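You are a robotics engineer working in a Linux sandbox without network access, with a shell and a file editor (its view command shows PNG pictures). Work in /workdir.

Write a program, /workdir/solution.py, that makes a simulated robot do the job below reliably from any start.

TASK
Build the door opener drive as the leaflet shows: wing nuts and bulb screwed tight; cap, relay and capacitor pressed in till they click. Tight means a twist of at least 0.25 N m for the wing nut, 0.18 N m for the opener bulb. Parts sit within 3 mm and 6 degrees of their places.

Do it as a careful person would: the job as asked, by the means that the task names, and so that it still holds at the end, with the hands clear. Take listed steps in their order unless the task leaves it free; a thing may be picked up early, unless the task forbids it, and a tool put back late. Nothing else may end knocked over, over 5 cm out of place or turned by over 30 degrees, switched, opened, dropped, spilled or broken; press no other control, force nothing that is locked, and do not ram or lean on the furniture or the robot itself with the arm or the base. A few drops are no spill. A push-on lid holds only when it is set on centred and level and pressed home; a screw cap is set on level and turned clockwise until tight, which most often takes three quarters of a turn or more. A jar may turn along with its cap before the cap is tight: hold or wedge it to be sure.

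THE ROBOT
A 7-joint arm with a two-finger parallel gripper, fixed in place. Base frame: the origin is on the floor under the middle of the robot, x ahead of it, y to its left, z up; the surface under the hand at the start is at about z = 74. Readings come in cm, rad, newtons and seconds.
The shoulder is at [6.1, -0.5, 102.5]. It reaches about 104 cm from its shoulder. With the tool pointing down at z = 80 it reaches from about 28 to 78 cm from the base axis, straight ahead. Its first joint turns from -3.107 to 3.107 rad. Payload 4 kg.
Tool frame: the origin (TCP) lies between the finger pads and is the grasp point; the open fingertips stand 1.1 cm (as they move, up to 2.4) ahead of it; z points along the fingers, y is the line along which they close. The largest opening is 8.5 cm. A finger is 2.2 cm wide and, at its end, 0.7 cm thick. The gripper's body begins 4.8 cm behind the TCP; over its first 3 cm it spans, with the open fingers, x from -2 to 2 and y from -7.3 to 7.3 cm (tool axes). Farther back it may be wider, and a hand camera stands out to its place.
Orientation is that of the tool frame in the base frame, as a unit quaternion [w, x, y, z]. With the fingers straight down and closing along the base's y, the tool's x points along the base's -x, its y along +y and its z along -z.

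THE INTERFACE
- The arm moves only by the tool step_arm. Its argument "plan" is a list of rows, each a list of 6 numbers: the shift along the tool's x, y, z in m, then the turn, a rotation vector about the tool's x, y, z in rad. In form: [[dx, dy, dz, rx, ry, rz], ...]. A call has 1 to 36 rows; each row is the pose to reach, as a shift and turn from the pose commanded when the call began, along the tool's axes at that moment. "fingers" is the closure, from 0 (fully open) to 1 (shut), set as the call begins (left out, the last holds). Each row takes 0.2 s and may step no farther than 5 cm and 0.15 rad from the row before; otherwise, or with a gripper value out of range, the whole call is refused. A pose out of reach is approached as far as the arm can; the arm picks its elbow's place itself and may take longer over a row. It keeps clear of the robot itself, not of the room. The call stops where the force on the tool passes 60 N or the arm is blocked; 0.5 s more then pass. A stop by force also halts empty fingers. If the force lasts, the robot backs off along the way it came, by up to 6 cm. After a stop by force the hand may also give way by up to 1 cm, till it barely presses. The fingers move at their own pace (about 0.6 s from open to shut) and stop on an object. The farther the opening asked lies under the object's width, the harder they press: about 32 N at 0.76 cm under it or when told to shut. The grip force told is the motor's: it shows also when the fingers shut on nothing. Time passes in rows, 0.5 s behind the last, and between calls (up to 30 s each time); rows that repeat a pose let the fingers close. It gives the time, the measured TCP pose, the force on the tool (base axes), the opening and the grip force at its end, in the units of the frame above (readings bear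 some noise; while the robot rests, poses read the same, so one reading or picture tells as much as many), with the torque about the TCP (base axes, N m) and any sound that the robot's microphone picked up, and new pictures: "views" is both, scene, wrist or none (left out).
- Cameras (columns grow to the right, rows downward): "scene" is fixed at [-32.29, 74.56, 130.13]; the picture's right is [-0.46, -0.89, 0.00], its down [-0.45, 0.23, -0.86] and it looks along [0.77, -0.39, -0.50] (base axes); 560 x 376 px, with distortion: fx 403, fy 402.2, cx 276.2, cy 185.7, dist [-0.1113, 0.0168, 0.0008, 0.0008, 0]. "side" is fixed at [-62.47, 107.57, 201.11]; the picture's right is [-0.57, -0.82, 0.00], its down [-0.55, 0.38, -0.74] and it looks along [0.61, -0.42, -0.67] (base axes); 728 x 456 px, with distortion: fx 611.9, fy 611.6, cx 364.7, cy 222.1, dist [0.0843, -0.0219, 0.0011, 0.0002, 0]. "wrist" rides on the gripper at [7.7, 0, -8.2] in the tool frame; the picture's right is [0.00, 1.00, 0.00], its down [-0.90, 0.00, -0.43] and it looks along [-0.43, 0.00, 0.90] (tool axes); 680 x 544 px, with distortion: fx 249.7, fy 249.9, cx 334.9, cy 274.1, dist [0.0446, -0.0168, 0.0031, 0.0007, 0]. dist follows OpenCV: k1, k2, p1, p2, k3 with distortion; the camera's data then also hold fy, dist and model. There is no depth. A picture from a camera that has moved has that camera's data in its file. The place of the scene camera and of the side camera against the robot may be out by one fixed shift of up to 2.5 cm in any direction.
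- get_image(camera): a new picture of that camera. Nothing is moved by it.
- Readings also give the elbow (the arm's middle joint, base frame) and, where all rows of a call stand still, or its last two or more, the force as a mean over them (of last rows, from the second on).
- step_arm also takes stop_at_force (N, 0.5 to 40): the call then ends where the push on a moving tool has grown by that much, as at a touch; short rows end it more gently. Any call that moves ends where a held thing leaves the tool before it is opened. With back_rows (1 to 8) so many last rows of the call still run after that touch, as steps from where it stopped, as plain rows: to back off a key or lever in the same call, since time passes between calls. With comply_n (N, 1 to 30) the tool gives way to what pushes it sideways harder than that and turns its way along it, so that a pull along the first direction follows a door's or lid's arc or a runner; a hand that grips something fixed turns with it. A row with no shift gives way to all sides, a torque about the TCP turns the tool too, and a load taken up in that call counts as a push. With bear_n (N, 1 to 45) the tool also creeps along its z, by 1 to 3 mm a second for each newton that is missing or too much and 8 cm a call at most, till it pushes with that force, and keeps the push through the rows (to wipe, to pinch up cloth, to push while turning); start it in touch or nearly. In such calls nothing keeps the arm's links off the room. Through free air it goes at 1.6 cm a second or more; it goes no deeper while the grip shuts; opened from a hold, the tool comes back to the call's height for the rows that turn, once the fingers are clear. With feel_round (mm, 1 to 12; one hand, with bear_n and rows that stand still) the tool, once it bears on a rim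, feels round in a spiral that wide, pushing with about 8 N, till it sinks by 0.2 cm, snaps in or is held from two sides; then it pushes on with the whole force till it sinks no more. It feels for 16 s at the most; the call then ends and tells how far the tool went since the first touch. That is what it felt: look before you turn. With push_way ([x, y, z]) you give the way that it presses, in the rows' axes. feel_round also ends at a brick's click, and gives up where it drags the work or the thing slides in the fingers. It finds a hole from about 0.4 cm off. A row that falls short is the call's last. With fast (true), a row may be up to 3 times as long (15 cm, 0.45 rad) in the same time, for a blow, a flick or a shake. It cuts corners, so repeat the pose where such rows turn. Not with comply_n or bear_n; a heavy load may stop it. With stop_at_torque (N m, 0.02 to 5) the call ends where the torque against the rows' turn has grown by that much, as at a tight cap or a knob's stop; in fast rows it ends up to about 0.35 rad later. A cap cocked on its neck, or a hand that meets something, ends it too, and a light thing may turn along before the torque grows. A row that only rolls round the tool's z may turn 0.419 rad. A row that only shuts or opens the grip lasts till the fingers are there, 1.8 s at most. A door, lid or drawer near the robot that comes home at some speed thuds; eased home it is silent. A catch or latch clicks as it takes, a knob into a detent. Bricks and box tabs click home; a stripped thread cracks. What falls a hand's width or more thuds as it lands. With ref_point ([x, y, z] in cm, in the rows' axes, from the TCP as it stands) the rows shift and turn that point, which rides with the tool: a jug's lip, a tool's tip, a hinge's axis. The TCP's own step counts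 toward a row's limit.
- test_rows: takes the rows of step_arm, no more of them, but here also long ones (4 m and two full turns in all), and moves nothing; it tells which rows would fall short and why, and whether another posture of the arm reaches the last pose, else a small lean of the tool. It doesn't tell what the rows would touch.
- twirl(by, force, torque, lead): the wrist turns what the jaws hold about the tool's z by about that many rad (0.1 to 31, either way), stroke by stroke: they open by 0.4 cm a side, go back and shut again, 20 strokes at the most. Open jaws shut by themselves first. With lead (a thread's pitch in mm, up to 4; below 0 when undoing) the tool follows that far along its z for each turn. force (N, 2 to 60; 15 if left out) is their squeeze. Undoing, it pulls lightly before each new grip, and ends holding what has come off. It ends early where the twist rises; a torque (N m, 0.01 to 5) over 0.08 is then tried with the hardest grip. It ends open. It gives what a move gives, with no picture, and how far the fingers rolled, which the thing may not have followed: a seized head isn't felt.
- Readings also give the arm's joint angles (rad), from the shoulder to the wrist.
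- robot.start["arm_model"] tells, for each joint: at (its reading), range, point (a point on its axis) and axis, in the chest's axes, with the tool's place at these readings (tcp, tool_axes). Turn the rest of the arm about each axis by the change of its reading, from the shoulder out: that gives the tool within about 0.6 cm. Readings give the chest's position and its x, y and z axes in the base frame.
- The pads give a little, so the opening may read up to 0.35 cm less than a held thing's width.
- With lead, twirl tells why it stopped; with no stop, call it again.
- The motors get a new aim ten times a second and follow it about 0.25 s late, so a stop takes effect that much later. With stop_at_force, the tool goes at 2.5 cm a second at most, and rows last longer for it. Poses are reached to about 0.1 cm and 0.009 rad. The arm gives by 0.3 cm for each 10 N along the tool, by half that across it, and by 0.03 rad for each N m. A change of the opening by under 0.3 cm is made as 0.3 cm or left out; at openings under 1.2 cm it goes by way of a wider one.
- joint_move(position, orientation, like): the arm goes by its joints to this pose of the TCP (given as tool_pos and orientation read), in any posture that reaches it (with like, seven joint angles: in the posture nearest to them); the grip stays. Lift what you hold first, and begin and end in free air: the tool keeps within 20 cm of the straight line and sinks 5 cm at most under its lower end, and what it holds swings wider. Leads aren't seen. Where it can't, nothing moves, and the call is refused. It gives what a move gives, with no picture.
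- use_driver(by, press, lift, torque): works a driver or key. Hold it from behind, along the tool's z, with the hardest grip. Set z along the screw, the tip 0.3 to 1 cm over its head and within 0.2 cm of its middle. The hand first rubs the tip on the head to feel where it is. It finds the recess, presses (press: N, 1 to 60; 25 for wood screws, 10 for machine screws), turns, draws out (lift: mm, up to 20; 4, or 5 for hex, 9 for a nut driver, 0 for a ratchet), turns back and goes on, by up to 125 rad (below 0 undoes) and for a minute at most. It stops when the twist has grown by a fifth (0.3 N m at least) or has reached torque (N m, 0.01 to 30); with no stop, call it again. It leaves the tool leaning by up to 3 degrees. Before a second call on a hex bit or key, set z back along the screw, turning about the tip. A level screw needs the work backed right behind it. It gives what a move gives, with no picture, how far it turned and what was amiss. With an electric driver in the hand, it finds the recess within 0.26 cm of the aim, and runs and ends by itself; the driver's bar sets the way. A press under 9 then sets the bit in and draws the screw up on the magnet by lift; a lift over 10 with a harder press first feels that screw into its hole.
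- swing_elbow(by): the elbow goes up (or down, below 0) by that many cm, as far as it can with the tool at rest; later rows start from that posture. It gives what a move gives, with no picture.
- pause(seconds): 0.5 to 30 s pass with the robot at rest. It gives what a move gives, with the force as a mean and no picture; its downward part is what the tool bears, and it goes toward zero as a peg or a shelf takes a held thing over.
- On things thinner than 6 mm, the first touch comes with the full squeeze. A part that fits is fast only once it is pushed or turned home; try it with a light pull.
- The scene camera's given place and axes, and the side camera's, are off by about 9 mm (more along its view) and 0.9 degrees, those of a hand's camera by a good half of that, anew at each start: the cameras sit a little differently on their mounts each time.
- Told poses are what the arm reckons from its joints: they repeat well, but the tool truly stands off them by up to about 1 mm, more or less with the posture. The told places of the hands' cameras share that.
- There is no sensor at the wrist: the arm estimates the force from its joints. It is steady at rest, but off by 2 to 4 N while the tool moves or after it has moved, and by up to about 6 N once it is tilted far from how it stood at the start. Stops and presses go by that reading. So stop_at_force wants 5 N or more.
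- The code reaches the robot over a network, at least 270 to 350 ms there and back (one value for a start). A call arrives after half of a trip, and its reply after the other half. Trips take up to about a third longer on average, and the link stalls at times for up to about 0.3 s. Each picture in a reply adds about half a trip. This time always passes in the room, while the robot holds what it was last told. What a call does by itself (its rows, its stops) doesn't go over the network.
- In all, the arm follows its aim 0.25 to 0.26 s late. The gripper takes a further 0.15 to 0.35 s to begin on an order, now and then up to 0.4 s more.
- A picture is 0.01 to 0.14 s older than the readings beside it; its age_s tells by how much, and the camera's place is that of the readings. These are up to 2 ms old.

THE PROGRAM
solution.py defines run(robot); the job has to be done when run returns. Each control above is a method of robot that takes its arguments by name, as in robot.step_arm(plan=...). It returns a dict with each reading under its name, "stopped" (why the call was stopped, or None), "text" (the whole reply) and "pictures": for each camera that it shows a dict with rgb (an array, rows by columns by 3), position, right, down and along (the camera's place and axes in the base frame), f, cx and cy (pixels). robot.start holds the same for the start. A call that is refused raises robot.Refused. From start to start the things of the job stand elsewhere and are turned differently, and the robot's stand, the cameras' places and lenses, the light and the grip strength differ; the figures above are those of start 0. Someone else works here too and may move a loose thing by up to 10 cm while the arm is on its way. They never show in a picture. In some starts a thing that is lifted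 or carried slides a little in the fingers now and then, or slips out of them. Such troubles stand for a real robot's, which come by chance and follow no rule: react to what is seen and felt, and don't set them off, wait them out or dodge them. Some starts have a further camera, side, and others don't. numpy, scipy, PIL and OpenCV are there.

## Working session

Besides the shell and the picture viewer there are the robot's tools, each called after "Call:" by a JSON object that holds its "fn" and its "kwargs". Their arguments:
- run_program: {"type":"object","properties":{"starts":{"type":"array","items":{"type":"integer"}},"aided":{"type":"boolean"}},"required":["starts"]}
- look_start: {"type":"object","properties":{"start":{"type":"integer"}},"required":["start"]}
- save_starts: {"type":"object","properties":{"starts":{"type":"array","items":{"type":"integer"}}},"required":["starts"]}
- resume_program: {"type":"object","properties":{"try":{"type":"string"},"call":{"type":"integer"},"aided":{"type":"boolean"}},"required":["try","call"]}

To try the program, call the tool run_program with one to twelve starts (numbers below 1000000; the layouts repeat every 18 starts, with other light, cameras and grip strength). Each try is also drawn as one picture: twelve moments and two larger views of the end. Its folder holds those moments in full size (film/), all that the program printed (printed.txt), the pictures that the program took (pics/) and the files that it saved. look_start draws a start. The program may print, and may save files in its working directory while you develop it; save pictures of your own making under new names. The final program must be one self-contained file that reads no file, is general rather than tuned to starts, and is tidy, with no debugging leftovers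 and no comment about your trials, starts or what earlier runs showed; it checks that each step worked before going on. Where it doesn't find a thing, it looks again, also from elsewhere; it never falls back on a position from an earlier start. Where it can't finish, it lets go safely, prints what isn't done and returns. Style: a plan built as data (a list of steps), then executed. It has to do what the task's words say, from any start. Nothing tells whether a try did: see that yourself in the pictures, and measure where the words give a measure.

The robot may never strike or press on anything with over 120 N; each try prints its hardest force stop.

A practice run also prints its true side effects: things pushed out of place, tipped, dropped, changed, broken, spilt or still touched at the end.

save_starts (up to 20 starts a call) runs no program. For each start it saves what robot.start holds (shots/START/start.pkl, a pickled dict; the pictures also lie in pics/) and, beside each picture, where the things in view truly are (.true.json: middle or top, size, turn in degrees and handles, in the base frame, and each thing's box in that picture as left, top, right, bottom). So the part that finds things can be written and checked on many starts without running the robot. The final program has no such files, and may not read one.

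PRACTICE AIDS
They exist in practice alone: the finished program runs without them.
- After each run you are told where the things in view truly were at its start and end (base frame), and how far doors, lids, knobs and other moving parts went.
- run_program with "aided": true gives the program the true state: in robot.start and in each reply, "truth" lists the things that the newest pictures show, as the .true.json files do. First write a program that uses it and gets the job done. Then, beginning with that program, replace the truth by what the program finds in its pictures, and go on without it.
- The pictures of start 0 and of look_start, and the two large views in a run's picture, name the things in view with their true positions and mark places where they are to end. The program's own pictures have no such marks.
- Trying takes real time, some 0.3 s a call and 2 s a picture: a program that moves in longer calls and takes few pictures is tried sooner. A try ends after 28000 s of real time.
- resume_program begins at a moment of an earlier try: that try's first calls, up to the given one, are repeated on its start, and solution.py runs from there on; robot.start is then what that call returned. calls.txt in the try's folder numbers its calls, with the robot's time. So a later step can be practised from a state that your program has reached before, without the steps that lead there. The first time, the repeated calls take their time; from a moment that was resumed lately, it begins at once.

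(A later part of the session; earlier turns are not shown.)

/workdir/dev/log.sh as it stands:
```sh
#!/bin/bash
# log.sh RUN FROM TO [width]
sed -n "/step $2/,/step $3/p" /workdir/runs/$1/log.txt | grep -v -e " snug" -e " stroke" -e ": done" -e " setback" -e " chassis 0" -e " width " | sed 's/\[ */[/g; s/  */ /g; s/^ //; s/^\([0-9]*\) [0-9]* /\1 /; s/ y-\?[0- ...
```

Call:
{"fn": "run_program", "kwargs": {"starts": [0,3,4,6], "aided": true}}

```text
start 0: the program ran to its end; ended at 2810 s after 1004 calls; force stops 0; side effects: none; picture: runs/037_start0/film.png
truly, at the start (base frame, cm): flanged bearing middle [27.2, 35.0, 75.0], turned 139.0 degrees; flanged bearing middle [30.5, 53.8, 75.0], turned -141.0 degrees; drive shaft middle [34.3, 62.6, 80.4], turned -45.0 degrees; nylon gear middle [22.2, 48.1, 75.6], turned -57.0 degrees; shaft spacer middle [25.9, 56.7, 74.6], turned -46.0 degrees; bearing bridge middle [20.8, 66.8, 75.3], turned 45.0 degrees; chain sprocket middle [86.0, 23.8, 74.8], turned 173.0 degrees; control board middle [76.5, 38.7, 74.8], turned 48.0 degrees; wing nut middle [73.8, 9.5, 75.0], turned -16.0 degrees; wing nut middle [62.0, 6.1, 75.0], turned -3.0 degrees; shaft cap middle [56.1, 14.5, 74.8], turned 127.0 degrees; motor capacitor middle [38.2, 22.2, 75.7], turned 173.0 degrees; motor relay middle [52.5, 6.6, 75.5], turned 165.0 degrees; opener bulb middle [46.3, 15.0, 75.9], turned -107.0 degrees; opener chassis middle [44.5, 37.5, 78.6], turned -45.0 degrees
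truly, at the end (base frame, cm): flanged bearing middle [42.2, 37.3, 75.8], turned 59.0 degrees; flanged bearing middle [30.5, 53.8, 75.0], turned -141.0 degrees; drive shaft middle [42.2, 37.3, 80.3], turned -56.0 degrees; nylon gear middle [42.2, 37.2, 78.5], turned 64.0 degrees; shaft spacer middle [42.2, 37.2, 80.7], turned -92.0 degrees; bearing bridge middle [32.1, 33.5, 74.4], turned 135.0 degrees; chain sprocket middle [86.0, 23.8, 74.8], turned 173.0 degrees; control board middle [49.2, 42.1, 77.9], turned -45.0 degrees; wing nut middle [73.8, 9.5, 75.0], turned -16.0 degrees; wing nut middle [62.0, 6.1, 75.0], turned -3.0 degrees; shaft cap middle [56.1, 14.5, 74.8], turned 127.0 degrees; motor capacitor middle [48.9, 25.8, 77.5], turned 94.0 degrees; motor relay middle [31.8, 42.0, 76.5], turned -45.0 degrees; opener bulb middle [56.0, 32.3, 79.4], turned 109.0 degrees; opener chassis middle [44.5, 37.5, 78.6], turned -45.0 degrees; leaflet middle [59.6, 65.1, 87.3], turned -61.0 degrees
lower bearing: test drop
shaft: test drop
shaft: the shaft does not go into its seat
shaft: the shaft is not seen in its seat
gear: the fingers closed to 0.00 cm instead of 2.58 cm
gear: test drop
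gear: the gear is not where it was thought to be
spacer: test drop
spacer: the spacer does not go into its seat
spacer: the spacer is not where it should be in the fingers
spacer: the spacer does not go into its seat
bridge: test drop
bridge: there is no way to grasp the bridge
bridge: there is no way to grasp the bridge
bridge: there is no way to grasp the bridge
bridge: there is no way to grasp the bridge
board: test drop
bulb: test drop
capacitor: test drop
capacitor: the capacitor is not where it should be in the fingers
relay: test drop
relay: the relay has not clicked
calls 998 pics 208 clock 2809.6 real 1659 MB 479

start 3: the program ran to its end; ended at 4469 s after 1449 calls; force stops 0; side effects: none; picture: runs/037_start3/film.png
truly, at the start (base frame, cm): flanged bearing middle [10.7, 46.4, 75.0], turned 59.0 degrees; flanged bearing middle [35.3, 25.3, 75.0], turned 42.0 degrees; drive shaft middle [37.8, 59.1, 80.4], turned -45.0 degrees; nylon gear middle [10.1, 66.5, 75.6], turned -68.0 degrees; shaft spacer middle [29.1, 32.8, 74.6], turned 0.0 degrees; bearing bridge middle [24.6, 62.9, 75.3], turned 50.0 degrees; chain sprocket middle [63.3, -0.8, 74.8], turned -121.0 degrees; control board middle [76.4, -8.9, 74.8], turned -123.0 degrees; wing nut middle [61.8, 13.1, 75.0], turned 38.0 degrees; wing nut middle [74.2, 8.8, 75.0], turned -179.0 degrees; shaft cap middle [78.0, 25.0, 74.8], turned -11.0 degrees; motor capacitor middle [82.1, 36.6, 75.7], turned 87.0 degrees; motor relay middle [75.7, 1.9, 75.5], turned -168.0 degrees; opener bulb middle [43.0, 15.5, 75.9], turned 132.0 degrees; opener chassis middle [48.1, 34.0, 78.6], turned -45.0 degrees
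truly, at the end (base frame, cm): flanged bearing middle [10.7, 46.4, 75.0], turned 59.0 degrees; flanged bearing middle [45.8, 33.7, 75.8], turned -132.0 degrees; drive shaft middle [45.8, 33.7, 80.3], turned 51.0 degrees; nylon gear middle [45.7, 33.7, 78.5], turned 51.0 degrees; shaft spacer middle [45.8, 33.7, 80.7], turned 178.0 degrees; bearing bridge middle [45.7, 33.7, 82.2], turned -45.0 degrees; chain sprocket middle [63.3, -0.8, 74.8], turned -121.0 degrees; control board middle [52.7, 38.6, 77.9], turned -45.0 degrees; wing nut middle [38.9, 40.1, 75.1], turned -47.0 degrees; wing nut middle [41.6, 37.8, 83.6], turned -19.0 degrees; shaft cap middle [78.0, 25.0, 74.8], turned -11.0 degrees; motor capacitor middle [52.4, 22.2, 77.5], turned 146.0 degrees; motor relay middle [35.3, 38.5, 76.5], turned -134.0 degrees; opener bulb middle [59.6, 28.8, 79.4], turned -160.0 degrees; opener chassis middle [48.1, 33.9, 78.6], turned -45.0 degrees; leaflet middle [66.4, 63.7, 87.3], turned -37.0 degrees
lower bearing: test drop
shaft: test drop
shaft: the shaft cannot be found
gear: test drop
spacer: test drop
bridge: test drop
left wing nut: test drop
right wing nut: the nut cannot be found
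right wing nut: there is no way to grasp the nut
right wing nut: there is no way to grasp the nut
right wing nut: there is no way to grasp the nut
right wing nut: there is no way to grasp the nut
board: test drop
bulb: test drop
capacitor: test drop
capacitor: the fingers met something on their way
relay: test drop
relay: the relay has not clicked
relay: the part has slipped out of the fingers
calls 1440 pics 331 clock 4468.7 real 2572 MB 506

start 4: the program ran to its end; ended at 2527 s after 827 calls; force stops 0; side effects: none; picture: runs/037_start4/film.png
truly, at the start (base frame, cm): flanged bearing middle [21.5, 36.9, 75.0], turned -20.0 degrees; flanged bearing middle [7.3, 70.0, 75.0], turned 34.0 degrees; drive shaft middle [30.7, 66.1, 80.4], turned -45.0 degrees; nylon gear middle [13.2, 55.3, 75.6], turned -14.0 degrees; shaft spacer middle [45.6, 58.6, 74.6], turned -84.0 degrees; bearing bridge middle [17.3, 70.4, 75.3], turned 45.0 degrees; chain sprocket middle [57.3, 27.7, 74.8], turned -139.0 degrees; control board middle [63.5, 7.2, 74.8], turned -54.0 degrees; wing nut middle [51.6, 4.6, 75.0], turned 49.0 degrees; wing nut middle [59.4, 19.5, 75.0], turned 137.0 degrees; shaft cap middle [41.2, 17.2, 74.8], turned 87.0 degrees; motor capacitor middle [73.6, 12.9, 75.7], turned -14.0 degrees; motor relay middle [68.3, 16.8, 75.5], turned -135.0 degrees; opener bulb middle [51.2, 14.0, 75.9], turned -62.0 degrees
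truly, at the end (base frame, cm): flanged bearing middle [38.6, 40.8, 75.8], turned 55.0 degrees; flanged bearing middle [7.3, 70.0, 75.0], turned 34.0 degrees; drive shaft middle [38.6, 40.8, 80.3], turned 19.0 degrees; nylon gear middle [38.6, 40.8, 78.5], turned -39.0 degrees; shaft spacer middle [47.2, 46.2, 75.0], turned -15.0 degrees; bearing bridge middle [17.3, 70.4, 75.3], turned 45.0 degrees; chain sprocket middle [57.3, 27.7, 74.8], turned -139.0 degrees; control board middle [76.6, -8.9, 74.8], turned -3.0 degrees; wing nut middle [51.6, 4.6, 75.0], turned 49.0 degrees; wing nut middle [59.4, 19.5, 75.0], turned 137.0 degrees; shaft cap middle [41.2, 17.2, 74.8], turned 87.0 degrees; motor capacitor middle [45.4, 29.3, 77.5], turned -144.0 degrees; motor relay middle [28.3, 45.6, 76.5], turned 45.0 degrees; opener bulb middle [52.5, 35.9, 79.4], turned 106.0 degrees; opener chassis middle [41.0, 41.0, 78.6], turned -45.0 degrees
lower bearing: test drop
shaft: test drop
shaft: the shaft is not where it was thought to be
gear: test drop
spacer: test drop
spacer: there is no way to grasp the spacer
spacer: there is no way to grasp the spacer
spacer: there is no way to grasp the spacer
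spacer: there is no way to grasp the spacer
board: test drop
board: the board does not go into its seat
board: the board does not go into its seat
board: the board does not go into its seat
board: the board does not go into its seat
bulb: test drop
capacitor: test drop
relay: test drop
calls 818 pics 163 clock 2526.6 real 1485 MB 471

start 6: the program ran to its end; ended at 3607 s after 1191 calls; force stops 0; side effects: do board on the floor; picture: runs/037_start6/film.png
truly, at the start (base frame, cm): flanged bearing middle [20.4, 52.0, 75.0], turned 19.0 degrees; flanged bearing middle [23.1, 58.1, 75.0], turned -53.0 degrees; drive shaft middle [30.7, 66.1, 80.4], turned -45.0 degrees; nylon gear middle [47.0, 56.5, 75.6], turned 68.0 degrees; shaft spacer middle [29.1, 58.6, 74.6], turned -38.0 degrees; bearing bridge middle [17.3, 70.4, 75.3], turned 45.0 degrees; chain sprocket middle [60.0, 45.9, 74.8], turned 107.0 degrees; control board middle [77.7, 10.4, 74.8], turned -169.0 degrees; wing nut middle [81.6, 37.9, 75.0], turned -94.0 degrees; wing nut middle [57.4, 18.5, 75.0], turned -153.0 degrees; shaft cap middle [73.7, 0.1, 74.8], turned -36.0 degrees; motor capacitor middle [42.2, 18.2, 75.7], turned -159.0 degrees; motor relay middle [66.0, 37.4, 75.5], turned 103.0 degrees; opener bulb middle [60.8, 5.9, 75.9], turned -132.0 degrees; opener chassis middle [41.0, 41.0, 78.6], turned -45.0 degrees
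truly, at the end (base frame, cm): flanged bearing middle [38.6, 40.8, 75.8], turned 15.0 degrees; flanged bearing middle [23.1, 58.1, 75.0], turned -53.0 degrees; drive shaft middle [38.6, 40.8, 80.3], turned 160.0 degrees; nylon gear middle [38.5, 40.8, 78.5], turned -80.0 degrees; shaft spacer middle [38.5, 40.8, 80.7], turned -175.0 degrees; bearing bridge middle [38.7, 40.8, 82.2], turned 135.0 degrees; chain sprocket middle [60.0, 45.9, 74.8], turned 107.0 degrees; control board middle [20.0, 113.6, 0.8], turned -42.0 degrees; wing nut middle [34.5, 44.9, 83.6], turned -23.0 degrees; wing nut middle [37.3, 46.9, 75.1], turned -176.0 degrees; shaft cap middle [73.7, 0.1, 74.8], turned -36.0 degrees; motor capacitor middle [45.3, 29.3, 77.5], turned 56.0 degrees; motor relay middle [28.2, 45.6, 76.5], turned -45.0 degrees; opener bulb middle [52.5, 35.9, 79.4], turned 107.0 degrees; opener chassis middle [41.0, 41.0, 78.6], turned -45.0 degrees; leaflet middle [61.6, 68.9, 87.3], turned -55.0 degrees
lower bearing: test drop
shaft: test drop
gear: test drop
spacer: test drop
spacer: the fingers closed to 0.00 cm instead of 2.20 cm
bridge: test drop
left wing nut: test drop
right wing nut: there is no way to grasp the nut
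right wing nut: there is no way to grasp the nut
right wing nut: there is no way to grasp the nut
right wing nut: there is no way to grasp the nut
right wing nut: there is no way to grasp the nut
board: the board is not where it was thought to be
board: the board cannot be found
board: the board cannot be found
board: the board cannot be found
board: the board cannot be found
bulb: test drop
capacitor: test drop
relay: test drop
calls 1184 pics 283 clock 3607.0 real 2326 MB 592
```

```bash
cd /workdir; dev/log.sh 037_start0 shaft board 150 | grep -v " shaft <" | head -90
```

```text
84 step shaft
88 sight shaft 0.75 <[34.2 62.63 80.45] tilt0.0 yaw16 err[-0.1 0.03 0.05] t0> pic22
88 carry w1.25 7>7 c0.6 open3.2/3.2 seat=True
97 load 0.54 <[42.1 37.36 84.54] tilt0.4 yaw135 err[-0. 0.06 0.04] t0> pic23 [0.03 0.02 -0.06] [0.1 0.1 0.2]
98 DROP hover [-0.47 -0.25 4.86]
100 PRINT shaft: test drop
103 load 0.43 <[42.16 37.68 85.09] tilt1.6 yaw134 err[0.16 0.08 2.29] t4> pic24 [0.06 -0. 0.1 ] [0.9 0.2 0.9]
105 lowered 3.61 STOP [-1. 1.4 2.6] False
106 >> stopped in row 4: it sank and bears again, or is held from two sides; the commanded pose is now the measured one
106 felt 1.14 [0.37 0.86] stopped in row 4: it sank and bears again, or is held from two sides; the commanded pose is now the measured one
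107 PRINT shaft: the shaft does not go into its seat
110 load 0.34 <[42.14 37.26 84.66] tilt0.5 yaw135 err[0.24 0.36 1.16] t10> pic25 [-0.05 0.04 -0.07] [0.1 0.4 0.1]
112 lowered 3.55 STOP [-1. -1. 1.2] False
113 >> stopped in row 4: it sank and bears again, or is held from two sides; the commanded pose is now the measured one
113 felt 0.76 [0.53 0.01] stopped in row 4: it sank and bears again, or is held from two sides; the commanded pose is now the measured one
114 lowered 0.64 STOP [0.2 0.1 0.2] False
115 felt -0.18 [0.24 0.3 ] None
116 lowered -0.26 None [1.6 -0.4 7. ] False
119 fitted shaft 0.22 <[42.05 37.35 80.35] tilt0.7 yaw136 err[3.55 -1.25 5.35] t91> pic26 [0. 0. 0.]
122 fitted shaft 0.25 <[42.03 37.41 80.35] tilt0.7 yaw107 err[3.53 -1.19 5.35] t91> pic27 [-0.01 0.04 0. ]
125 fitted shaft 0.21 <[41.93 37.38 80.35] tilt1.0 yaw101 err[3.43 -1.22 5.35] t91> pic28 [-0.04 0.02 0. ]
128 fitted shaft 0.27 <[41.97 37.36 80.35] tilt0.9 yaw104 err[3.47 -1.24 5.35] t91> pic29 [-0.02 0.02 0. ]
128 PRINT shaft: the shaft is not seen in its seat
132 sight shaft 0.30 <[34.2 62.57 80.45] tilt0.4 yaw74 err[-4.3 23.97 5.45] t91> pic30
141 find at seat 0.16 <[42. 37.27 82.32] tilt1.3 yaw-47 err[3.5 -1.33 7.32] t91> pic33 [0.16 0.15] [0.04 0.05 1.97]
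163 inspect shaft 0.42 <[38.39 38.59 75. ] tilt90.6 yaw158 err[-0.11 -0.01 -0. ] t91> pic40 [0.42 0.41 0.17 0.4 ]
171 find on table 0.35 <[39.97 44.61 75.01] tilt90.0 yaw153 err[1.47 6.01 0.01] t91> [0.35 0.35 0.34 0.32]
200 find on table 0.37 <[37.42 35.4 75.01] tilt90.0 yaw-23 err[-1.08 -3.2 0.01] t91> [0.29 0.22 0.37 0.31]
209 inspect shaft 0.34 <[38.46 37.37 75.01] tilt90.0 yaw-25 err[-0.04 -1.23 0.01] t91> pic56 [0.28 0.34 0.19 0.32]
224 find on table 0.35 <[40.25 43.14 75.01] tilt90.0 yaw159 err[1.75 4.54 0.01] t91> [0.35 0.22 0.25 0.27]
233 inspect shaft 0.49 <[38.4 38.57 74.98] tilt90.8 yaw159 err[-0.1 -0.03 -0.02] t91> pic64 [0.49 0.36 0.18 0.37]
238 sight shaft 0.41 <[38.44 38.59 74.98] tilt90.8 yaw159 err[-0.06 -0.01 -0.02] t91> pic65
238 carry w1.25 7>7 c2.6 open1.9/3.2 seat=False
258 inspect shaft 0.75 <[10.17 53.23 74.61] tilt90.0 yaw90 err[-0.13 0.03 0.01] t91> pic68 [0.69 0.75 0.21 0.73]
262 sight shaft 0.70 <[10.22 53.23 74.61] tilt90.0 yaw90 err[-0.08 0.03 0.01] t91> pic69
262 carry w1.25 45>45 c6.8 open3.2/3.2 seat=True
270 load 0.63 <[41.95 37.44 84.56] tilt0.5 yaw75 err[-0.05 0.04 0.06] t1> pic70 [-0.11 -0.03 0.02] [0.4 -0.1 -0.3]
272 lowered 0.09 None [-0.8 0.2 6.5] False
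275 fitted shaft 0.35 <[42.03 37.34 80.37] tilt0.1 yaw49 err[-0.07 0.04 0.07] t0> pic71 [-0.02 -0.02 0.02]
275 RECOVERED true[0.1 -0. -0.1]t0
275 step gear
280 sight gear 0.87 <[22.09 48.15 75.57] tilt0.0 yaw1 err[-0.11 0.05 -0.03] t0> pic72
280 carry w2.58 0>0 c0.1 open4.6/4.6 seat=True
284 PRINT gear: the fingers closed to 0.00 cm instead of 2.58 cm
293 find on table 0.85 <[13.33 52. 75.57] tilt0.0 yaw62 err[-0.07 0. -0.03] t0> [0.85]
302 inspect gear 0.82 <[13.34 51.99 75.57] tilt0.0 yaw66 err[-0.06 -0.01 -0.03] t0> pic78 [0.78 0.82 0.36 0.78 0.82]
306 sight gear 0.87 <[13.31 51.99 75.57] tilt0.0 yaw66 err[-0.09 -0.01 -0.03] t0> pic79
306 carry w2.58 0>0 c0.2 open4.6/4.6 seat=True
314 load 0.41 <[42.01 37.4 89.6 ] tilt0.6 yaw-131 err[-0.09 0. -0. ] t0> pic80 [0.02 -0.03 0.02] [0. -0.6 0.3]
315 DROP hover [0.08 -1.87 10.83]
317 PRINT gear: test drop
328 find at seat 0.16 <[42.02 37.36 87.35] tilt0.6 yaw51 err[-3.38 7.46 10.85] t144> pic83 [0.16 0.12] [-0.01 0.06 8.09]
351 inspect gear 0.72 <[45.29 30.01 76.63] tilt140.9 yaw116 err[-0.11 0.11 0.13] t144> pic90 [0.68 0.37 0.36 0.46 0.72]
356 sight gear 0.45 <[45.31 30.03 76.63] tilt140.9 yaw117 err[-0.09 0.13 0.13] t144> pic91
356 carry w6.3 7>45 c4.0 open8.3/8.3 seat=False
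376 inspect gear 0.68 <[64.45 -4.38 77.1 ] tilt90.0 yaw-19 err[-0.15 0.02 -0.1 ] t90> pic94 [0.66 0.3 0.68 0.31 0.68]
380 sight gear 0.46 <[64.81 -3.54 77.1 ] tilt90.0 yaw-20 err[0.21 0.86 -0.1 ] t90> pic95
380 PRINT gear: the gear is not where it was thought to be
389 find on table 0.73 <[64.49 -4.41 77.1 ] tilt90.0 yaw-21 err[-0.11 -0.01 -0.1 ] t90> [0.73]
398 inspect gear 0.70 <[64.52 -4.43 77.1 ] tilt90.0 yaw-20 err[-0.08 -0.03 -0.1 ] t90> pic101 [0.69 0.26 0.7 0.31 0.7 ]
402 sight gear 0.72 <[64.54 -4.34 77.1 ] tilt90.0 yaw-21 err[-0.06 0.06 -0.1 ] t90> pic102
402 carry w2.58 75>15 c6.8 open4.6/4.6 seat=True
410 load 0.48 <[42.15 37.39 89.68] tilt0.7 yaw170 err[-0.05 0.09 -0.02] t1> pic103 [0.11 -0.03 -0.03] [-0.2 -0.7 -0.7]
412 lowered 7.13 STOP [0.3 0.4 0.9] False
413 felt -0.79 [0.02 0.01] None
414 lowered -0.45 None [0. -0.7 -0.5] False
417 fitted gear 0.49 <[42.09 37.25 78.42] tilt0.7 yaw170 err[-0.01 0.05 -0.08] t0> pic104 [0.01 -0.01 0.01]
417 RECOVERED true[-0.1 -0. -0.8]t0
417 step spacer
422 sight spacer 0.81 <[25.81 56.77 74.57] tilt0.0 yaw-1 err[-0.09 0.07 -0.03] t0> pic105
422 carry w2.2 0>0 c0.1 open4.2/4.2 seat=True
431 load 0.58 <[42.2 37.29 88.47] tilt0.4 yaw15 err[0.1 0.09 -0.13] t0> pic106 [-0.11 0.02 0.15] [0. -0.4 -0.1]
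432 DROP hover [-1.02 0.45 8.79]
434 PRINT spacer: test drop
445 find at seat 0.21 <[42.1 37.3 81.49] tilt0.4 yaw-45 err[0.5 -10.6 5.99] t90> pic109 [0.21 0.18] [0.03 -0.01 0.87]
467 inspect spacer 0.40 <[41.72 47.97 74.97] tilt0.0 yaw4 err[0.12 0.07 -0.53] t90> pic116 [0.36 0.4 0.36 0.38]
471 sight spacer 0.55 <[41.67 48.11 74.97] tilt0.0 yaw5 err[0.07 0.21 -0.53] t90> pic117
471 carry w2.2 15>15 c3.1 open4.2/4.2 seat=True
480 load 0.20 <[42.08 37.33 88.71] tilt0.4 yaw-135 err[-0.12 -0.07 -0.69] t90> pic118 [0.01 -0.01 0.03] [0. -0.4 -0.2]
482 lowered 6.09 STOP [-1.4 1.5 0.1] False
483 felt 6.07 [-0.06 0.13] None
484 lowered 6.07 STOP [-0.8 2.1 1.5] False
485 felt 6.01 [0.13 0.33] None
486 lowered 5.90 STOP [0. -0.7 1.7] False
487 PRINT spacer: the spacer does not go into its seat
490 load 0.18 <[42.11 37.38 88.69] tilt1.2 yaw-135 err[-0.09 -0.02 -0.81] t85> pic119 [0.13 0.01 0.02] [-0. -1.1 0.1]
496 PRINT spacer: the spacer is not where it should be in the fingers
500 sight spacer 0.57 <[21.36 50.22 74.57] tilt0.0 yaw34 err[0.36 0.32 -0.53] t90> pic120
500 carry w2.2 0>0 c0.1 open4.2/4.2 seat=True
508 load 0.31 <[41.97 37.48 88.68] tilt1.5 yaw105 err[-0.23 0.58 -0.52] t90> pic121 [-0.17 0.02 0.01] [0. 1.5 -0.1]
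```

```bash
cd /workdir; dev/log.sh 037_start6 "right wing" bulb 150 | head -40; echo; dev/log.sh 037_start4 spacer bulb 150 | head -70
```

```text
569 step right wing nut
578 find at seat 0.35 <[42.7 35.79 83.81] tilt108.6 yaw-99 err[8.1 -9.11 0.21] t0> pic127 [0.3 0.27 0.35] [1.61 -0.61 1.07]
600 inspect nut 0.45 <[40.97 37.42 78.24] tilt106.1 yaw160 err[3.67 -9.58 3.14] t121> pic134 [0.45 0.38 0.37 0.36 0.34 0.44]
600 PRINT right wing nut: there is no way to grasp the nut
601 PRINT right wing nut: there is no way to grasp the nut
602 PRINT right wing nut: there is no way to grasp the nut
603 PRINT right wing nut: there is no way to grasp the nut
604 PRINT right wing nut: there is no way to grasp the nut
605 FAILED nut the right wing nut has failed 5 times
606 step board
615 inspect board 0.91 <[77.67 10.41 74.76] tilt95.0 yaw-169 err[-0.03 0.01 -0.04] t95> pic137 [0.86 0.91 0.66 0.52 0.2 0.91]
618 sight board 0.91 <[77.67 10.4 74.77] tilt95.1 yaw-169 err[-0.03 0. -0.03] t95> pic138
618 carry w6.97 7>7 c1.9 open8.5/8.5 seat=False
636 inspect board 0.90 <[49.51 7.72 74.74] tilt95.5 yaw-44 err[-0.09 0.02 -0.06] t95> pic141 [0.85 0.9 0.66 0.53 0.23 0.9 ]
640 sight board 0.90 <[48.17 7.55 74.73] tilt95.1 yaw-47 err[-0.03 -0.05 -0.07] t95> pic142
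645 sight board 0.89 <[48.17 7.57 74.73] tilt95.2 yaw-47 err[-0.03 -0.03 -0.07] t95> pic143
645 carry w6.97 6>6 c1.2 open8.5/8.5 seat=False
663 inspect board 0.91 <[49.46 7.74 74.77] tilt95.4 yaw-44 err[-0.04 0.04 -0.03] t95> pic146 [0.86 0.91 0.66 0.52 0.24 0.91]
668 sight board 0.58 <[47.78 6.95 74.7 ] tilt95.1 yaw-29 err[0.98 -0.65 -0.1 ] t95> pic147
668 PRINT board: the board is not where it was thought to be
670 >> heard: thud
678 find on table 0.22 <[59.77 9.3 77.66] tilt1.4 yaw-106 err[39.77 -104.3 76.86] t95> [0.22]
699 inspect board 0.17 <[36.43 42.19 77.78] tilt2.8 yaw103 err[16.43 -71.41 76.98] t95> pic157 [0.11 0.15 0.16 0.11 0.17 0.11]
728 find on table 0.24 <[61.01 9.77 77.26] tilt1.8 yaw-90 err[41.01 -103.83 76.46] t95> [0.21 0.18 0.24 0.03]
743 find on table 0.26 <[60.83 9.46 77.52] tilt2.1 yaw-90 err[40.83 -104.14 76.72] t95> [0.2 0.25 0.26 0.15]
743 PRINT board: the board cannot be found
753 find on table 0.21 <[59.98 9.41 77.53] tilt2.7 yaw-110 err[39.98 -104.19 76.73] t95> [0.21]
794 find on table 0.23 <[60.95 9.75 77.23] tilt2.7 yaw-102 err[40.95 -103.85 76.43] t95> [0.19 0.15 0.23 0.09]
809 find on table 0.24 <[62.33 10.33 77.46] tilt3.1 yaw115 err[42.33 -103.27 76.66] t95> [0.18 0.23 0.24 0.13]
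809 PRINT board: the board cannot be found
819 find on table 0.19 <[59.8 9.39 78.05] tilt1.7 yaw-109 err[39.8 -104.21 77.25] t95> [0.19]
860 find on table 0.25 <[61.11 9.75 77.31] tilt1.1 yaw-88 err[41.11 -103.85 76.51] t95> [0.16 0.17 0.25 0.1 ]
875 find on table 0.24 <[60.96 9.22 77.39] tilt1.9 yaw-86 err[40.96 -104.38 76.59] t95> [0.24 0.17 0.24 0.14]
875 PRINT board: the board cannot be found
885 find on table 0.21 <[59.96 9.08 77.35] tilt0.8 yaw-109 err[39.96 -104.52 76.55] t95> [0.21]
926 find on table 0.23 <[61.18 9.75 77.77] tilt1.4 yaw-84 err[41.18 -103.85 76.97] t95> [0.18 0.2 0.23 -0.03]
941 find on table 0.27 <[60.65 9.61 77.4 ] tilt0.4 yaw-98 err[40.65 -103.99 76.6 ] t95> [0.19 0.2 0.27]
941 PRINT board: the board cannot be found
942 FAILED board the board has failed 5 times
943 step bulb

277 step spacer
281 sight spacer 0.78 <[45.58 58.71 74.57] tilt0.0 yaw-9 err[-0.02 0.11 -0.03] t0> pic67
281 carry w2.2 7>7 c1.0 open4.2/4.2 seat=True
289 load 0.49 <[38.74 40.88 88.56] tilt0.4 yaw-135 err[0.04 0.08 -0.14] t0> pic68 [-0.04 0.01 0.05] [-0.1 -0.3 -0.1]
290 DROP hover [0.33 0.45 9.12]
292 PRINT spacer: test drop
303 find at seat 0.20 <[38.72 40.96 81.51] tilt0.2 yaw-45 err[-7.88 -4.94 6.51] t0> pic71 [0.2 0.15] [-0.03 -0. 0.89]
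325 inspect spacer 0.44 <[40.2 44.51 75.97] tilt81.0 yaw173 err[-6.4 -1.39 0.97] t0> pic78 [0.44 0.31 0.28 0.31]
325 PRINT spacer: there is no way to grasp the spacer
326 PRINT spacer: there is no way to grasp the spacer
327 PRINT spacer: there is no way to grasp the spacer
328 PRINT spacer: there is no way to grasp the spacer
329 FAILED spacer the spacer has failed 5 times
330 step board
339 inspect board 0.89 <[63.57 7.27 74.76] tilt95.6 yaw-55 err[0.07 0.07 -0.04] t95> pic81 [0.84 0.89 0.64 0.5 0.18 0.89]
343 sight board 0.89 <[63.57 7.25 74.77] tilt95.6 yaw-54 err[0.07 0.05 -0.03] t95> pic82
343 carry w6.97 6>6 c1.2 open8.5/8.5 seat=False
361 inspect board 0.88 <[56.89 0.66 74.77] tilt95.7 yaw-45 err[0.09 0.06 -0.03] t95> pic85 [0.83 0.88 0.63 0.53 0.19 0.88]
365 sight board 0.88 <[56.88 0.67 74.77] tilt95.5 yaw-45 err[0.08 0.07 -0.03] t95> pic86
365 carry w6.05 88>8 c8.8 open8.1/8.1 seat=True
371 REFUSED joint_move it found no way there; nothing moved
375 load 0.76 <[45.76 45.95 83.3 ] tilt0.3 yaw-45 err[0.06 0.05 -0.1 ] t0> pic87 [0.13 -0.02 0.04] [0.2 -0.4 0.4]
376 DROP hover [-1.44 -1.33 6.77]
378 PRINT board: test drop
389 find at seat 0.15 <[45.68 45.74 77.92] tilt0.8 yaw-45 err[2.58 1.04 0.82] t37> pic90 [0.15 0.14] [0.03 -0.12 0.01]
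410 inspect board 0.64 <[43.2 44.82 77.03] tilt36.8 yaw-41 err[0.1 0.12 -0.07] t37> pic97 [0.59 0.33 0.29 0.35 0.13 0.64]
414 sight board 0.80 <[43.19 44.81 77.03] tilt36.8 yaw-40 err[0.09 0.11 -0.07] t37> pic98
414 carry w6.05 8>50 c4.8 open8.1/8.1 seat=False
434 inspect board 0.91 <[70.85 -13.53 74.77] tilt95.6 yaw-44 err[0.05 0.07 -0.03] t95> pic101 [0.86 0.91 0.65 0.51 0.19 0.91]
438 sight board 0.89 <[70.82 -13.51 74.77] tilt95.4 yaw-44 err[0.02 0.09 -0.03] t95> pic102
438 carry w6.05 88>8 c8.7 open8.1/8.1 seat=True
446 load 0.80 <[45.78 45.85 83.38] tilt0.1 yaw-45 err[-0.02 0.05 -0.02] t0> pic103 [0.09 -0. -0.01] [-0.1 -0.1 -0.2]
448 lowered 4.24 STOP [-1.8 0.6 1. ] False
449 >> stopped in row 4: it sank and bears again, or is held from two sides; the commanded pose is now the measured one
449 felt 1.62 [0.11 -0.01] stopped in row 4: it sank and bears again, or is held from two sides; the commanded pose is now the measured one
450 lowered 1.60 STOP [0.2 2.8 0.8] False
451 felt 1.47 [-0.1 -0.21] None
452 lowered 1.49 STOP [0.1 3.6 1.5] False
453 PRINT board: the board does not go into its seat
456 load 0.76 <[45.71 45.81 83.09] tilt2.7 yaw-44 err[0.11 0.11 -0.01] t3> pic104 [-0.07 0. 0.26] [-0.5 2.6 -0.6]
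458 lowered 1.17 STOP [-1.9 2. 2.3] False
459 felt 0.94 [0.4 0.11] None
460 lowered 0.96 STOP [-0.7 -0.4 0.8] False
461 felt 0.87 [-0.09 0.07] None
462 lowered 0.85 STOP [-0.5 -0.1 2.2] False
477 inspect board 0.86 <[76.83 -7.17 74.76] tilt95.6 yaw5 err[0.03 0.03 -0.04] t95> pic107 [0.86 0.61 0.42 0.48 0.18 0.16]
477 PRINT board: the board does not go into its seat
481 sight board 0.89 <[76.83 -7.17 74.76] tilt95.6 yaw5 err[0.03 0.03 -0.04] t95> pic108
481 carry w6.97 12>11 c2.1 open8.5/8.5 seat=False
500 inspect board 0.88 <[56.77 0.8 74.77] tilt95.7 yaw-44 err[0.07 0.1 -0.03] t95> pic111 [0.83 0.88 0.63 0.52 0.19 0.88]
504 sight board 0.89 <[56.74 0.82 74.77] tilt95.3 yaw-44 err[0.04 0.12 -0.03] t95> pic112
504 carry w6.05 88>8 c8.8 open8.1/8.1 seat=True
510 REFUSED joint_move it found no way there; nothing moved
514 load 0.77 <[45.76 45.82 83.41] tilt0.1 yaw-45 err[0.06 0.02 -0.09] t0> pic113 [0.14 -0.02 0.02] [0.2 -0.1 0.3]
516 lowered 1.13 STOP [-1.1 1.3 1. ] False
517 felt 0.99 [-0.07 -0.25] None
518 lowered 1.02 STOP [0.7 2.1 -1.6] False
519 felt 0.86 [-0.12 0. ] None
520 lowered 0.89 STOP [-0.1 0.8 1.2] False
521 PRINT board: the board does not go into its seat
524 load 0.79 <[45.68 45.82 83.6 ] tilt0.8 yaw-46 err[-0.02 0.02 -0.1 ] t1> pic114 [-0.01 -0.05 -0.2 ] [-0.5 0. 1.6]
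526 lowered 1.11 STOP [-0.9 1. 2. ] False
527 felt 1.01 [0.19 0.24] None
528 lowered 1.03 STOP [-1.9 -2.7 3.6] False
529 >> stopped in row 4: it sank and bears again, or is held from two sides; the commanded pose is now the measured one
529 felt 1.07 [-0.13 0. ] stopped in row 4: it sank and bears again, or is held from two sides; the commanded pose is now the measured one
530 lowered 1.07 STOP [-2.1 0.2 1.9] False
545 inspect board 0.86 <[76.63 -8.84 74.77] tilt95.6 yaw-3 err[0.03 0.06 -0.03] t95> pic117 [0.86 0.49 0.3 0.41 0.18 0.18]
545 PRINT board: the board does not go into its seat
546 FAILED board the board has failed 5 times
```

```bash
cd /workdir && ls && wc -l src/*.py && cat solution.py && cat dev/live.py && cat dev/build.py
```

```text
dev
final.py
log.txt
pics
runs
shots
solution.py
src
start0
trace.txt
   107 src/a_geometry.py
   111 src/b_hand.py
   232 src/c_shape.py
    95 src/cc_kinds.py
   227 src/d_view.py
   337 src/e_search.py
    71 src/f_arm.py
    94 src/g_room.py
   260 src/h_grasp.py
   415 src/i_bench.py
    59 src/k_plan.py
   357 src/l_builder.py
  2365 total
RESUME=None; STOP=None; SEED=2; TIMES=1; MODES=['hover']; DROP="bearing shaft gear spacer bridge nut sprocket cap board bulb capacitor relay".split()
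exec(open('/workdir/dev/live.py').read())
import glob,os,pickle,time,sys,traceback
for f in sorted(glob.glob('/workdir/src/*.py')): exec(compile(open(f).read(),f,'exec'))
np.set_printoptions(precision=2,suppress=True,linewidth=200)
KIND={'flanged bearing':'bearing','drive shaft':'shaft','nylon gear':'gear','shaft spacer':'spacer','bearing bridge':'bridge','chain sprocket':'sprocket','control board':'board','wing nut':'nut','shaft cap':'cap','motor capacitor':'capacitor','motor relay':'relay','opener bulb':'bulb'}
LOG=open('log.txt','w'); TRACE=open('trace.txt','w',1); EVENTS=[]; STATE={}
def packed(r):
    return dict(r,pictures={k:dict(p,rgb=cv2.imencode('.jpg',p['rgb'],[1,97,cv2.IMWRITE_JPEG_SAMPLING_FACTOR,cv2.IMWRITE_JPEG_SAMPLING_FACTOR_444])[1].tobytes()) for k,p in r.get('pictures',{}).items()})
class Rec:
    def __init__(s,robot): s.r=robot; s.start=robot.start; s.Refused=robot.Refused; s.log=[packed(robot.start)]; s.n=0; s.last=robot.start
    def __getattr__(s,name):
        f=getattr(s.r,name)
        def call(**kw):
            try: out=f(**kw)
            except s.Refused as e:
                note('REFUSED',name,str(e)[:160]); raise
            s.n+=1; s.last=out
            TRACE.write(f"{s.n} {name} {len(kw.get('plan',[]))} { {k:np.round(v,2).tolist() for k,v in kw.items() if k not in('plan','like','orientation','views')} } {np.round(100*np.array(kw['plan'][-1]),1).tolist() if 'plan' in kw else ''} -> {out['tool_pos']} F{out['contact_force']} w{out['width']} q{np.round(out['joint angles'],2).tolist()} {(out.get('stopped') or '')[:110]}\n")
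            for l in out['text'].split('\n'):
                if l.startswith('heard'): note('  >>',l)
            if out.get('stopped') and 'as was asked' not in out['stopped'] and 'amount asked' not in out['stopped']: note('  >>',out['stopped'][:150])
            if out.get('pictures'): s.log.append(packed(out))
            return out
        return call
def fmt(x):
    if isinstance(x,(float,np.floating)): return f'{x:.2f}'
    if isinstance(x,Thing):
        t=f'<{x.middle} tilt{np.degrees(tilt_of(x.place)):.1f} yaw{np.degrees(yaw_of(x.place)):.0f}'
        c=[k for k in REC.log[-1].get('truth',[]) if KIND.get(k['name'],k['name'])==x.kind]
        if c:
            k=min(c,key=lambda k:norm(x.middle-k['centre'])); t+=f" err{x.middle-k['centre']} t{k['tilt']} y{k['yaw']}"
        return t+'>'
    if isinstance(x,View): return f'pic{len(REC.log)-1}'
    if isinstance(x,Step): return x.name
    if isinstance(x,Transfer):
        ln=lambda t:t and round(np.degrees(np.arccos(np.clip(-t.tool[2,2],-1,1))))
        return f'w{x.grip.width} {ln(x.pick)}>{ln(x.put)} c{x.cost:.1f} open{x.pick.opening:.1f}/{x.put.opening if x.put else 0:.1f} seat={x.to_seat}'
    if isinstance(x,np.ndarray) and x.shape==(4,4): return f'{x[:3,3]} {np.degrees(turn_of(x)).round(1)}'
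    if isinstance(x,str): return x[:150] if not ('as was asked' in x or 'amount asked' in x) else 'STOP'
    if isinstance(x,list) and x and isinstance(x[0],(float,np.floating)): return str(np.array(x))
    return str(x)
def note(*a):
    LOG.write(f'{REC.n:4d} {REC.last["clock"]:6.0f} '+' '.join(map(fmt,a))+'\n'); LOG.flush()
    b=STATE.get('b')
    if b and a[0] in('sight','inspect','load','fitted','step','setback','find','chassis'):
        B=b.bench; tup=lambda t:t and (t.kind,t.place)
        EVENTS.append(dict(tag=a[0],n=REC.n,pic=len(REC.log)-1,things=[tup(x) for x in a if isinstance(x,Thing)],text=' '.join(map(fmt,a)),
            mount=B.mount,table=tup(B.table),chassis=tup(B.chassis),loose=[tup(t) for t in B.loose],fitted={PLAN.index(k):tup(v) for k,v in B.fitted.items()},load=tup(B.load),grip=b.grip and b.grip.width))
_init=Builder.__init__
def init(s,robot): _init(s,robot); STATE['b']=s
Builder.__init__=init
_print=print
def print(*a): note('PRINT',*a); (_print(*a) if not str(a[0]).endswith(': done') else 0)
_run=run
def restore(b,path,n):
    e=[e for e in pickle.load(open(path+'/events.pkl','rb')) if e['n']<=n][-1]; B=b.bench; th=lambda t:t and Thing(*t)
    B.mount=e['mount']; B.table=th(e['table']); B.chassis=th(e['chassis']); B.loose=[th(t) for t in e['loose']]; B.fitted={PLAN[k]:th(v) for k,v in e['fitted'].items()}
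    return len(e['fitted'])
def run(robot):
    global REC,PLAN
    REC=Rec(robot); t0=time.time()
    try:
        if RESUME:
            def survey(s): pass
            b=Builder(REC) if robot.start.get('pictures',{}).get('wrist') else None
            if not b:
                REC.start=REC.step_arm(plan=[[0]*6],views='wrist'); b=Builder(REC)
            k=restore(b,*RESUME)
            for st in PLAN[k:STOP]: note('step',st.name); b.carry_out(st)
        else: _run(REC)
    except Exception: note(traceback.format_exc()[-140:]); _print(traceback.format_exc()[-900:])
    finally:
        pickle.dump(REC.log,open('log.pkl','wb')); pickle.dump(EVENTS,open('events.pkl','wb'))
        _print('calls',REC.n,'pics',len(REC.log),'clock',REC.last['clock'],'real',round(time.time()-t0),'MB',__import__('resource').getrusage(0).ru_maxrss//1024)

def drop_test(robot):
    """dev only: drop parts on their way, then let the program recover and fit them"""
    b=Builder(robot); b.survey(); arm,B=b.arm,b.bench
    rng=np.random.default_rng(int(abs(B.chassis.place[0,3])*1000)+SEED); dropped=collections.Counter(); take=b.take; broken=False
    def dropping(part,step,fussy):
        carry=take(part,step,fussy)
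        if dropped[step]>=TIMES or step.kind not in DROP or not carry.to_seat: return carry
        dropped[step]+=1; mode=rng.choice(MODES)
        if mode=='hover':
            b.aim(step); off=rng.choice([0.2,0.6,1.2,2.0])
            for k in range(30):
                goal=shift(*(off*heading(rng.uniform(0,7))+UP*rng.uniform(0,1.5)))@arm.tool
                if B.obstacles().clear([goal],arm.opening+1.0,B.load,0): arm.line(goal); break
        else:
          for k in range(60):
            way=unit((B.seat(step)[:3,3]-arm.tool[:3,3])*(1,1,0))
            goal=shift(*(way*rng.uniform(0,8)+rng.normal(0,2,3)*(1,1,0)+UP*rng.uniform(-2,3)))@arm.tool@pose(turn=rng.normal(0,0.3,3)*(1,1,0))
            if norm(wrist_of(goal))<71 and moved(inv(B.table.place),goal[:3,3])[1]>10 and B.obstacles().clear(between(arm.tool,goal,6)[2:],arm.opening+1.5,B.load,0.3): arm.line(goal); break
          else: return carry
        note('DROP',str(mode),(inv(B.seat(step))@B.held()[0].place)[:3,3]); arm.jaws(arm.opening+1.0); arm.rows([arm.tool]*5); raise Setback('test drop')
    b.take=dropping
    for step in PLAN:
        if PLAN.index(step)<10 and (broken or not any(s.kind in DROP for s in PLAN[PLAN.index(step):10])): continue
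        if PLAN.index(step)>=10 and step.kind not in DROP: continue
        note('step',step.name)
        try: b.carry_out(step); note('RECOVERED',*[f"true{np.round(moved(inv(B.seat(step)),k['centre'])-SHAPES[step.kind].middle,1)}t{k['tilt']}" for k in REC.log[-1].get('truth',[]) if KIND.get(k['name'])==step.kind and norm((B.seat(step)[:3,3]-k['centre'])[:2])<3])
        except Setback as e:
            note('FAILED',step.kind,str(e)); broken=True; b.withdraw()
    b.withdraw()
import collections
if globals().get('DROP'):
    _run=drop_test; ATTEMPTS=TIMES+4
if globals().get('TEST'): exec(open('/workdir/dev/'+TEST).read())
"""build /workdir/final.py from src (notes stripped); with 'install' also copy to solution.py"""
import glob,re,ast,sys,collections,shutil
text=''.join(open(f).read() for f in sorted(glob.glob('/workdir/src/*.py')))
text=''.join(l for l in text.splitlines(True) if not l.lstrip().startswith('note('))
open('/workdir/final.py','w').write(text)
tree=ast.parse(text)
words=collections.Counter(re.findall(r'[A-Za-z_]\w*',re.sub(r'#.*','',text)))
defined=set()
for n in ast.walk(tree):
    if isinstance(n,(ast.FunctionDef,ast.ClassDef)): defined.add(n.name)
    if isinstance(n,ast.Name) and isinstance(n.ctx,ast.Store): defined.add(n.id)
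    if isinstance(n,ast.Attribute) and isinstance(n.ctx,ast.Store): defined.add(n.attr)
    if isinstance(n,ast.alias): defined.add(n.asname or n.name)
    if isinstance(n,ast.arg): defined.add(n.arg)
print('used once:',sorted(d for d in defined if words[d]<2))
for f in ast.walk(tree):
    if isinstance(f,ast.FunctionDef):
        st={n.id for n in ast.walk(f) if isinstance(n,ast.Name) and isinstance(n.ctx,ast.Store)}|{a.arg for a in f.args.args}
        ld={n.id for n in ast.walk(f) if isinstance(n,ast.Name) and isinstance(n.ctx,ast.Load)}
        if st-ld-{'_','self'}: print('unused in',f.name,st-ld-{'_','self'})
print('lines',text.count('\n'),'long:',[(i+1,len(l)) for i,l in enumerate(text.splitlines()) if len(l)>120])
assert 'note(' not in text and 'truth' not in text
if 'install' in sys.argv: shutil.copy('/workdir/final.py','/workdir/solution.py')
```

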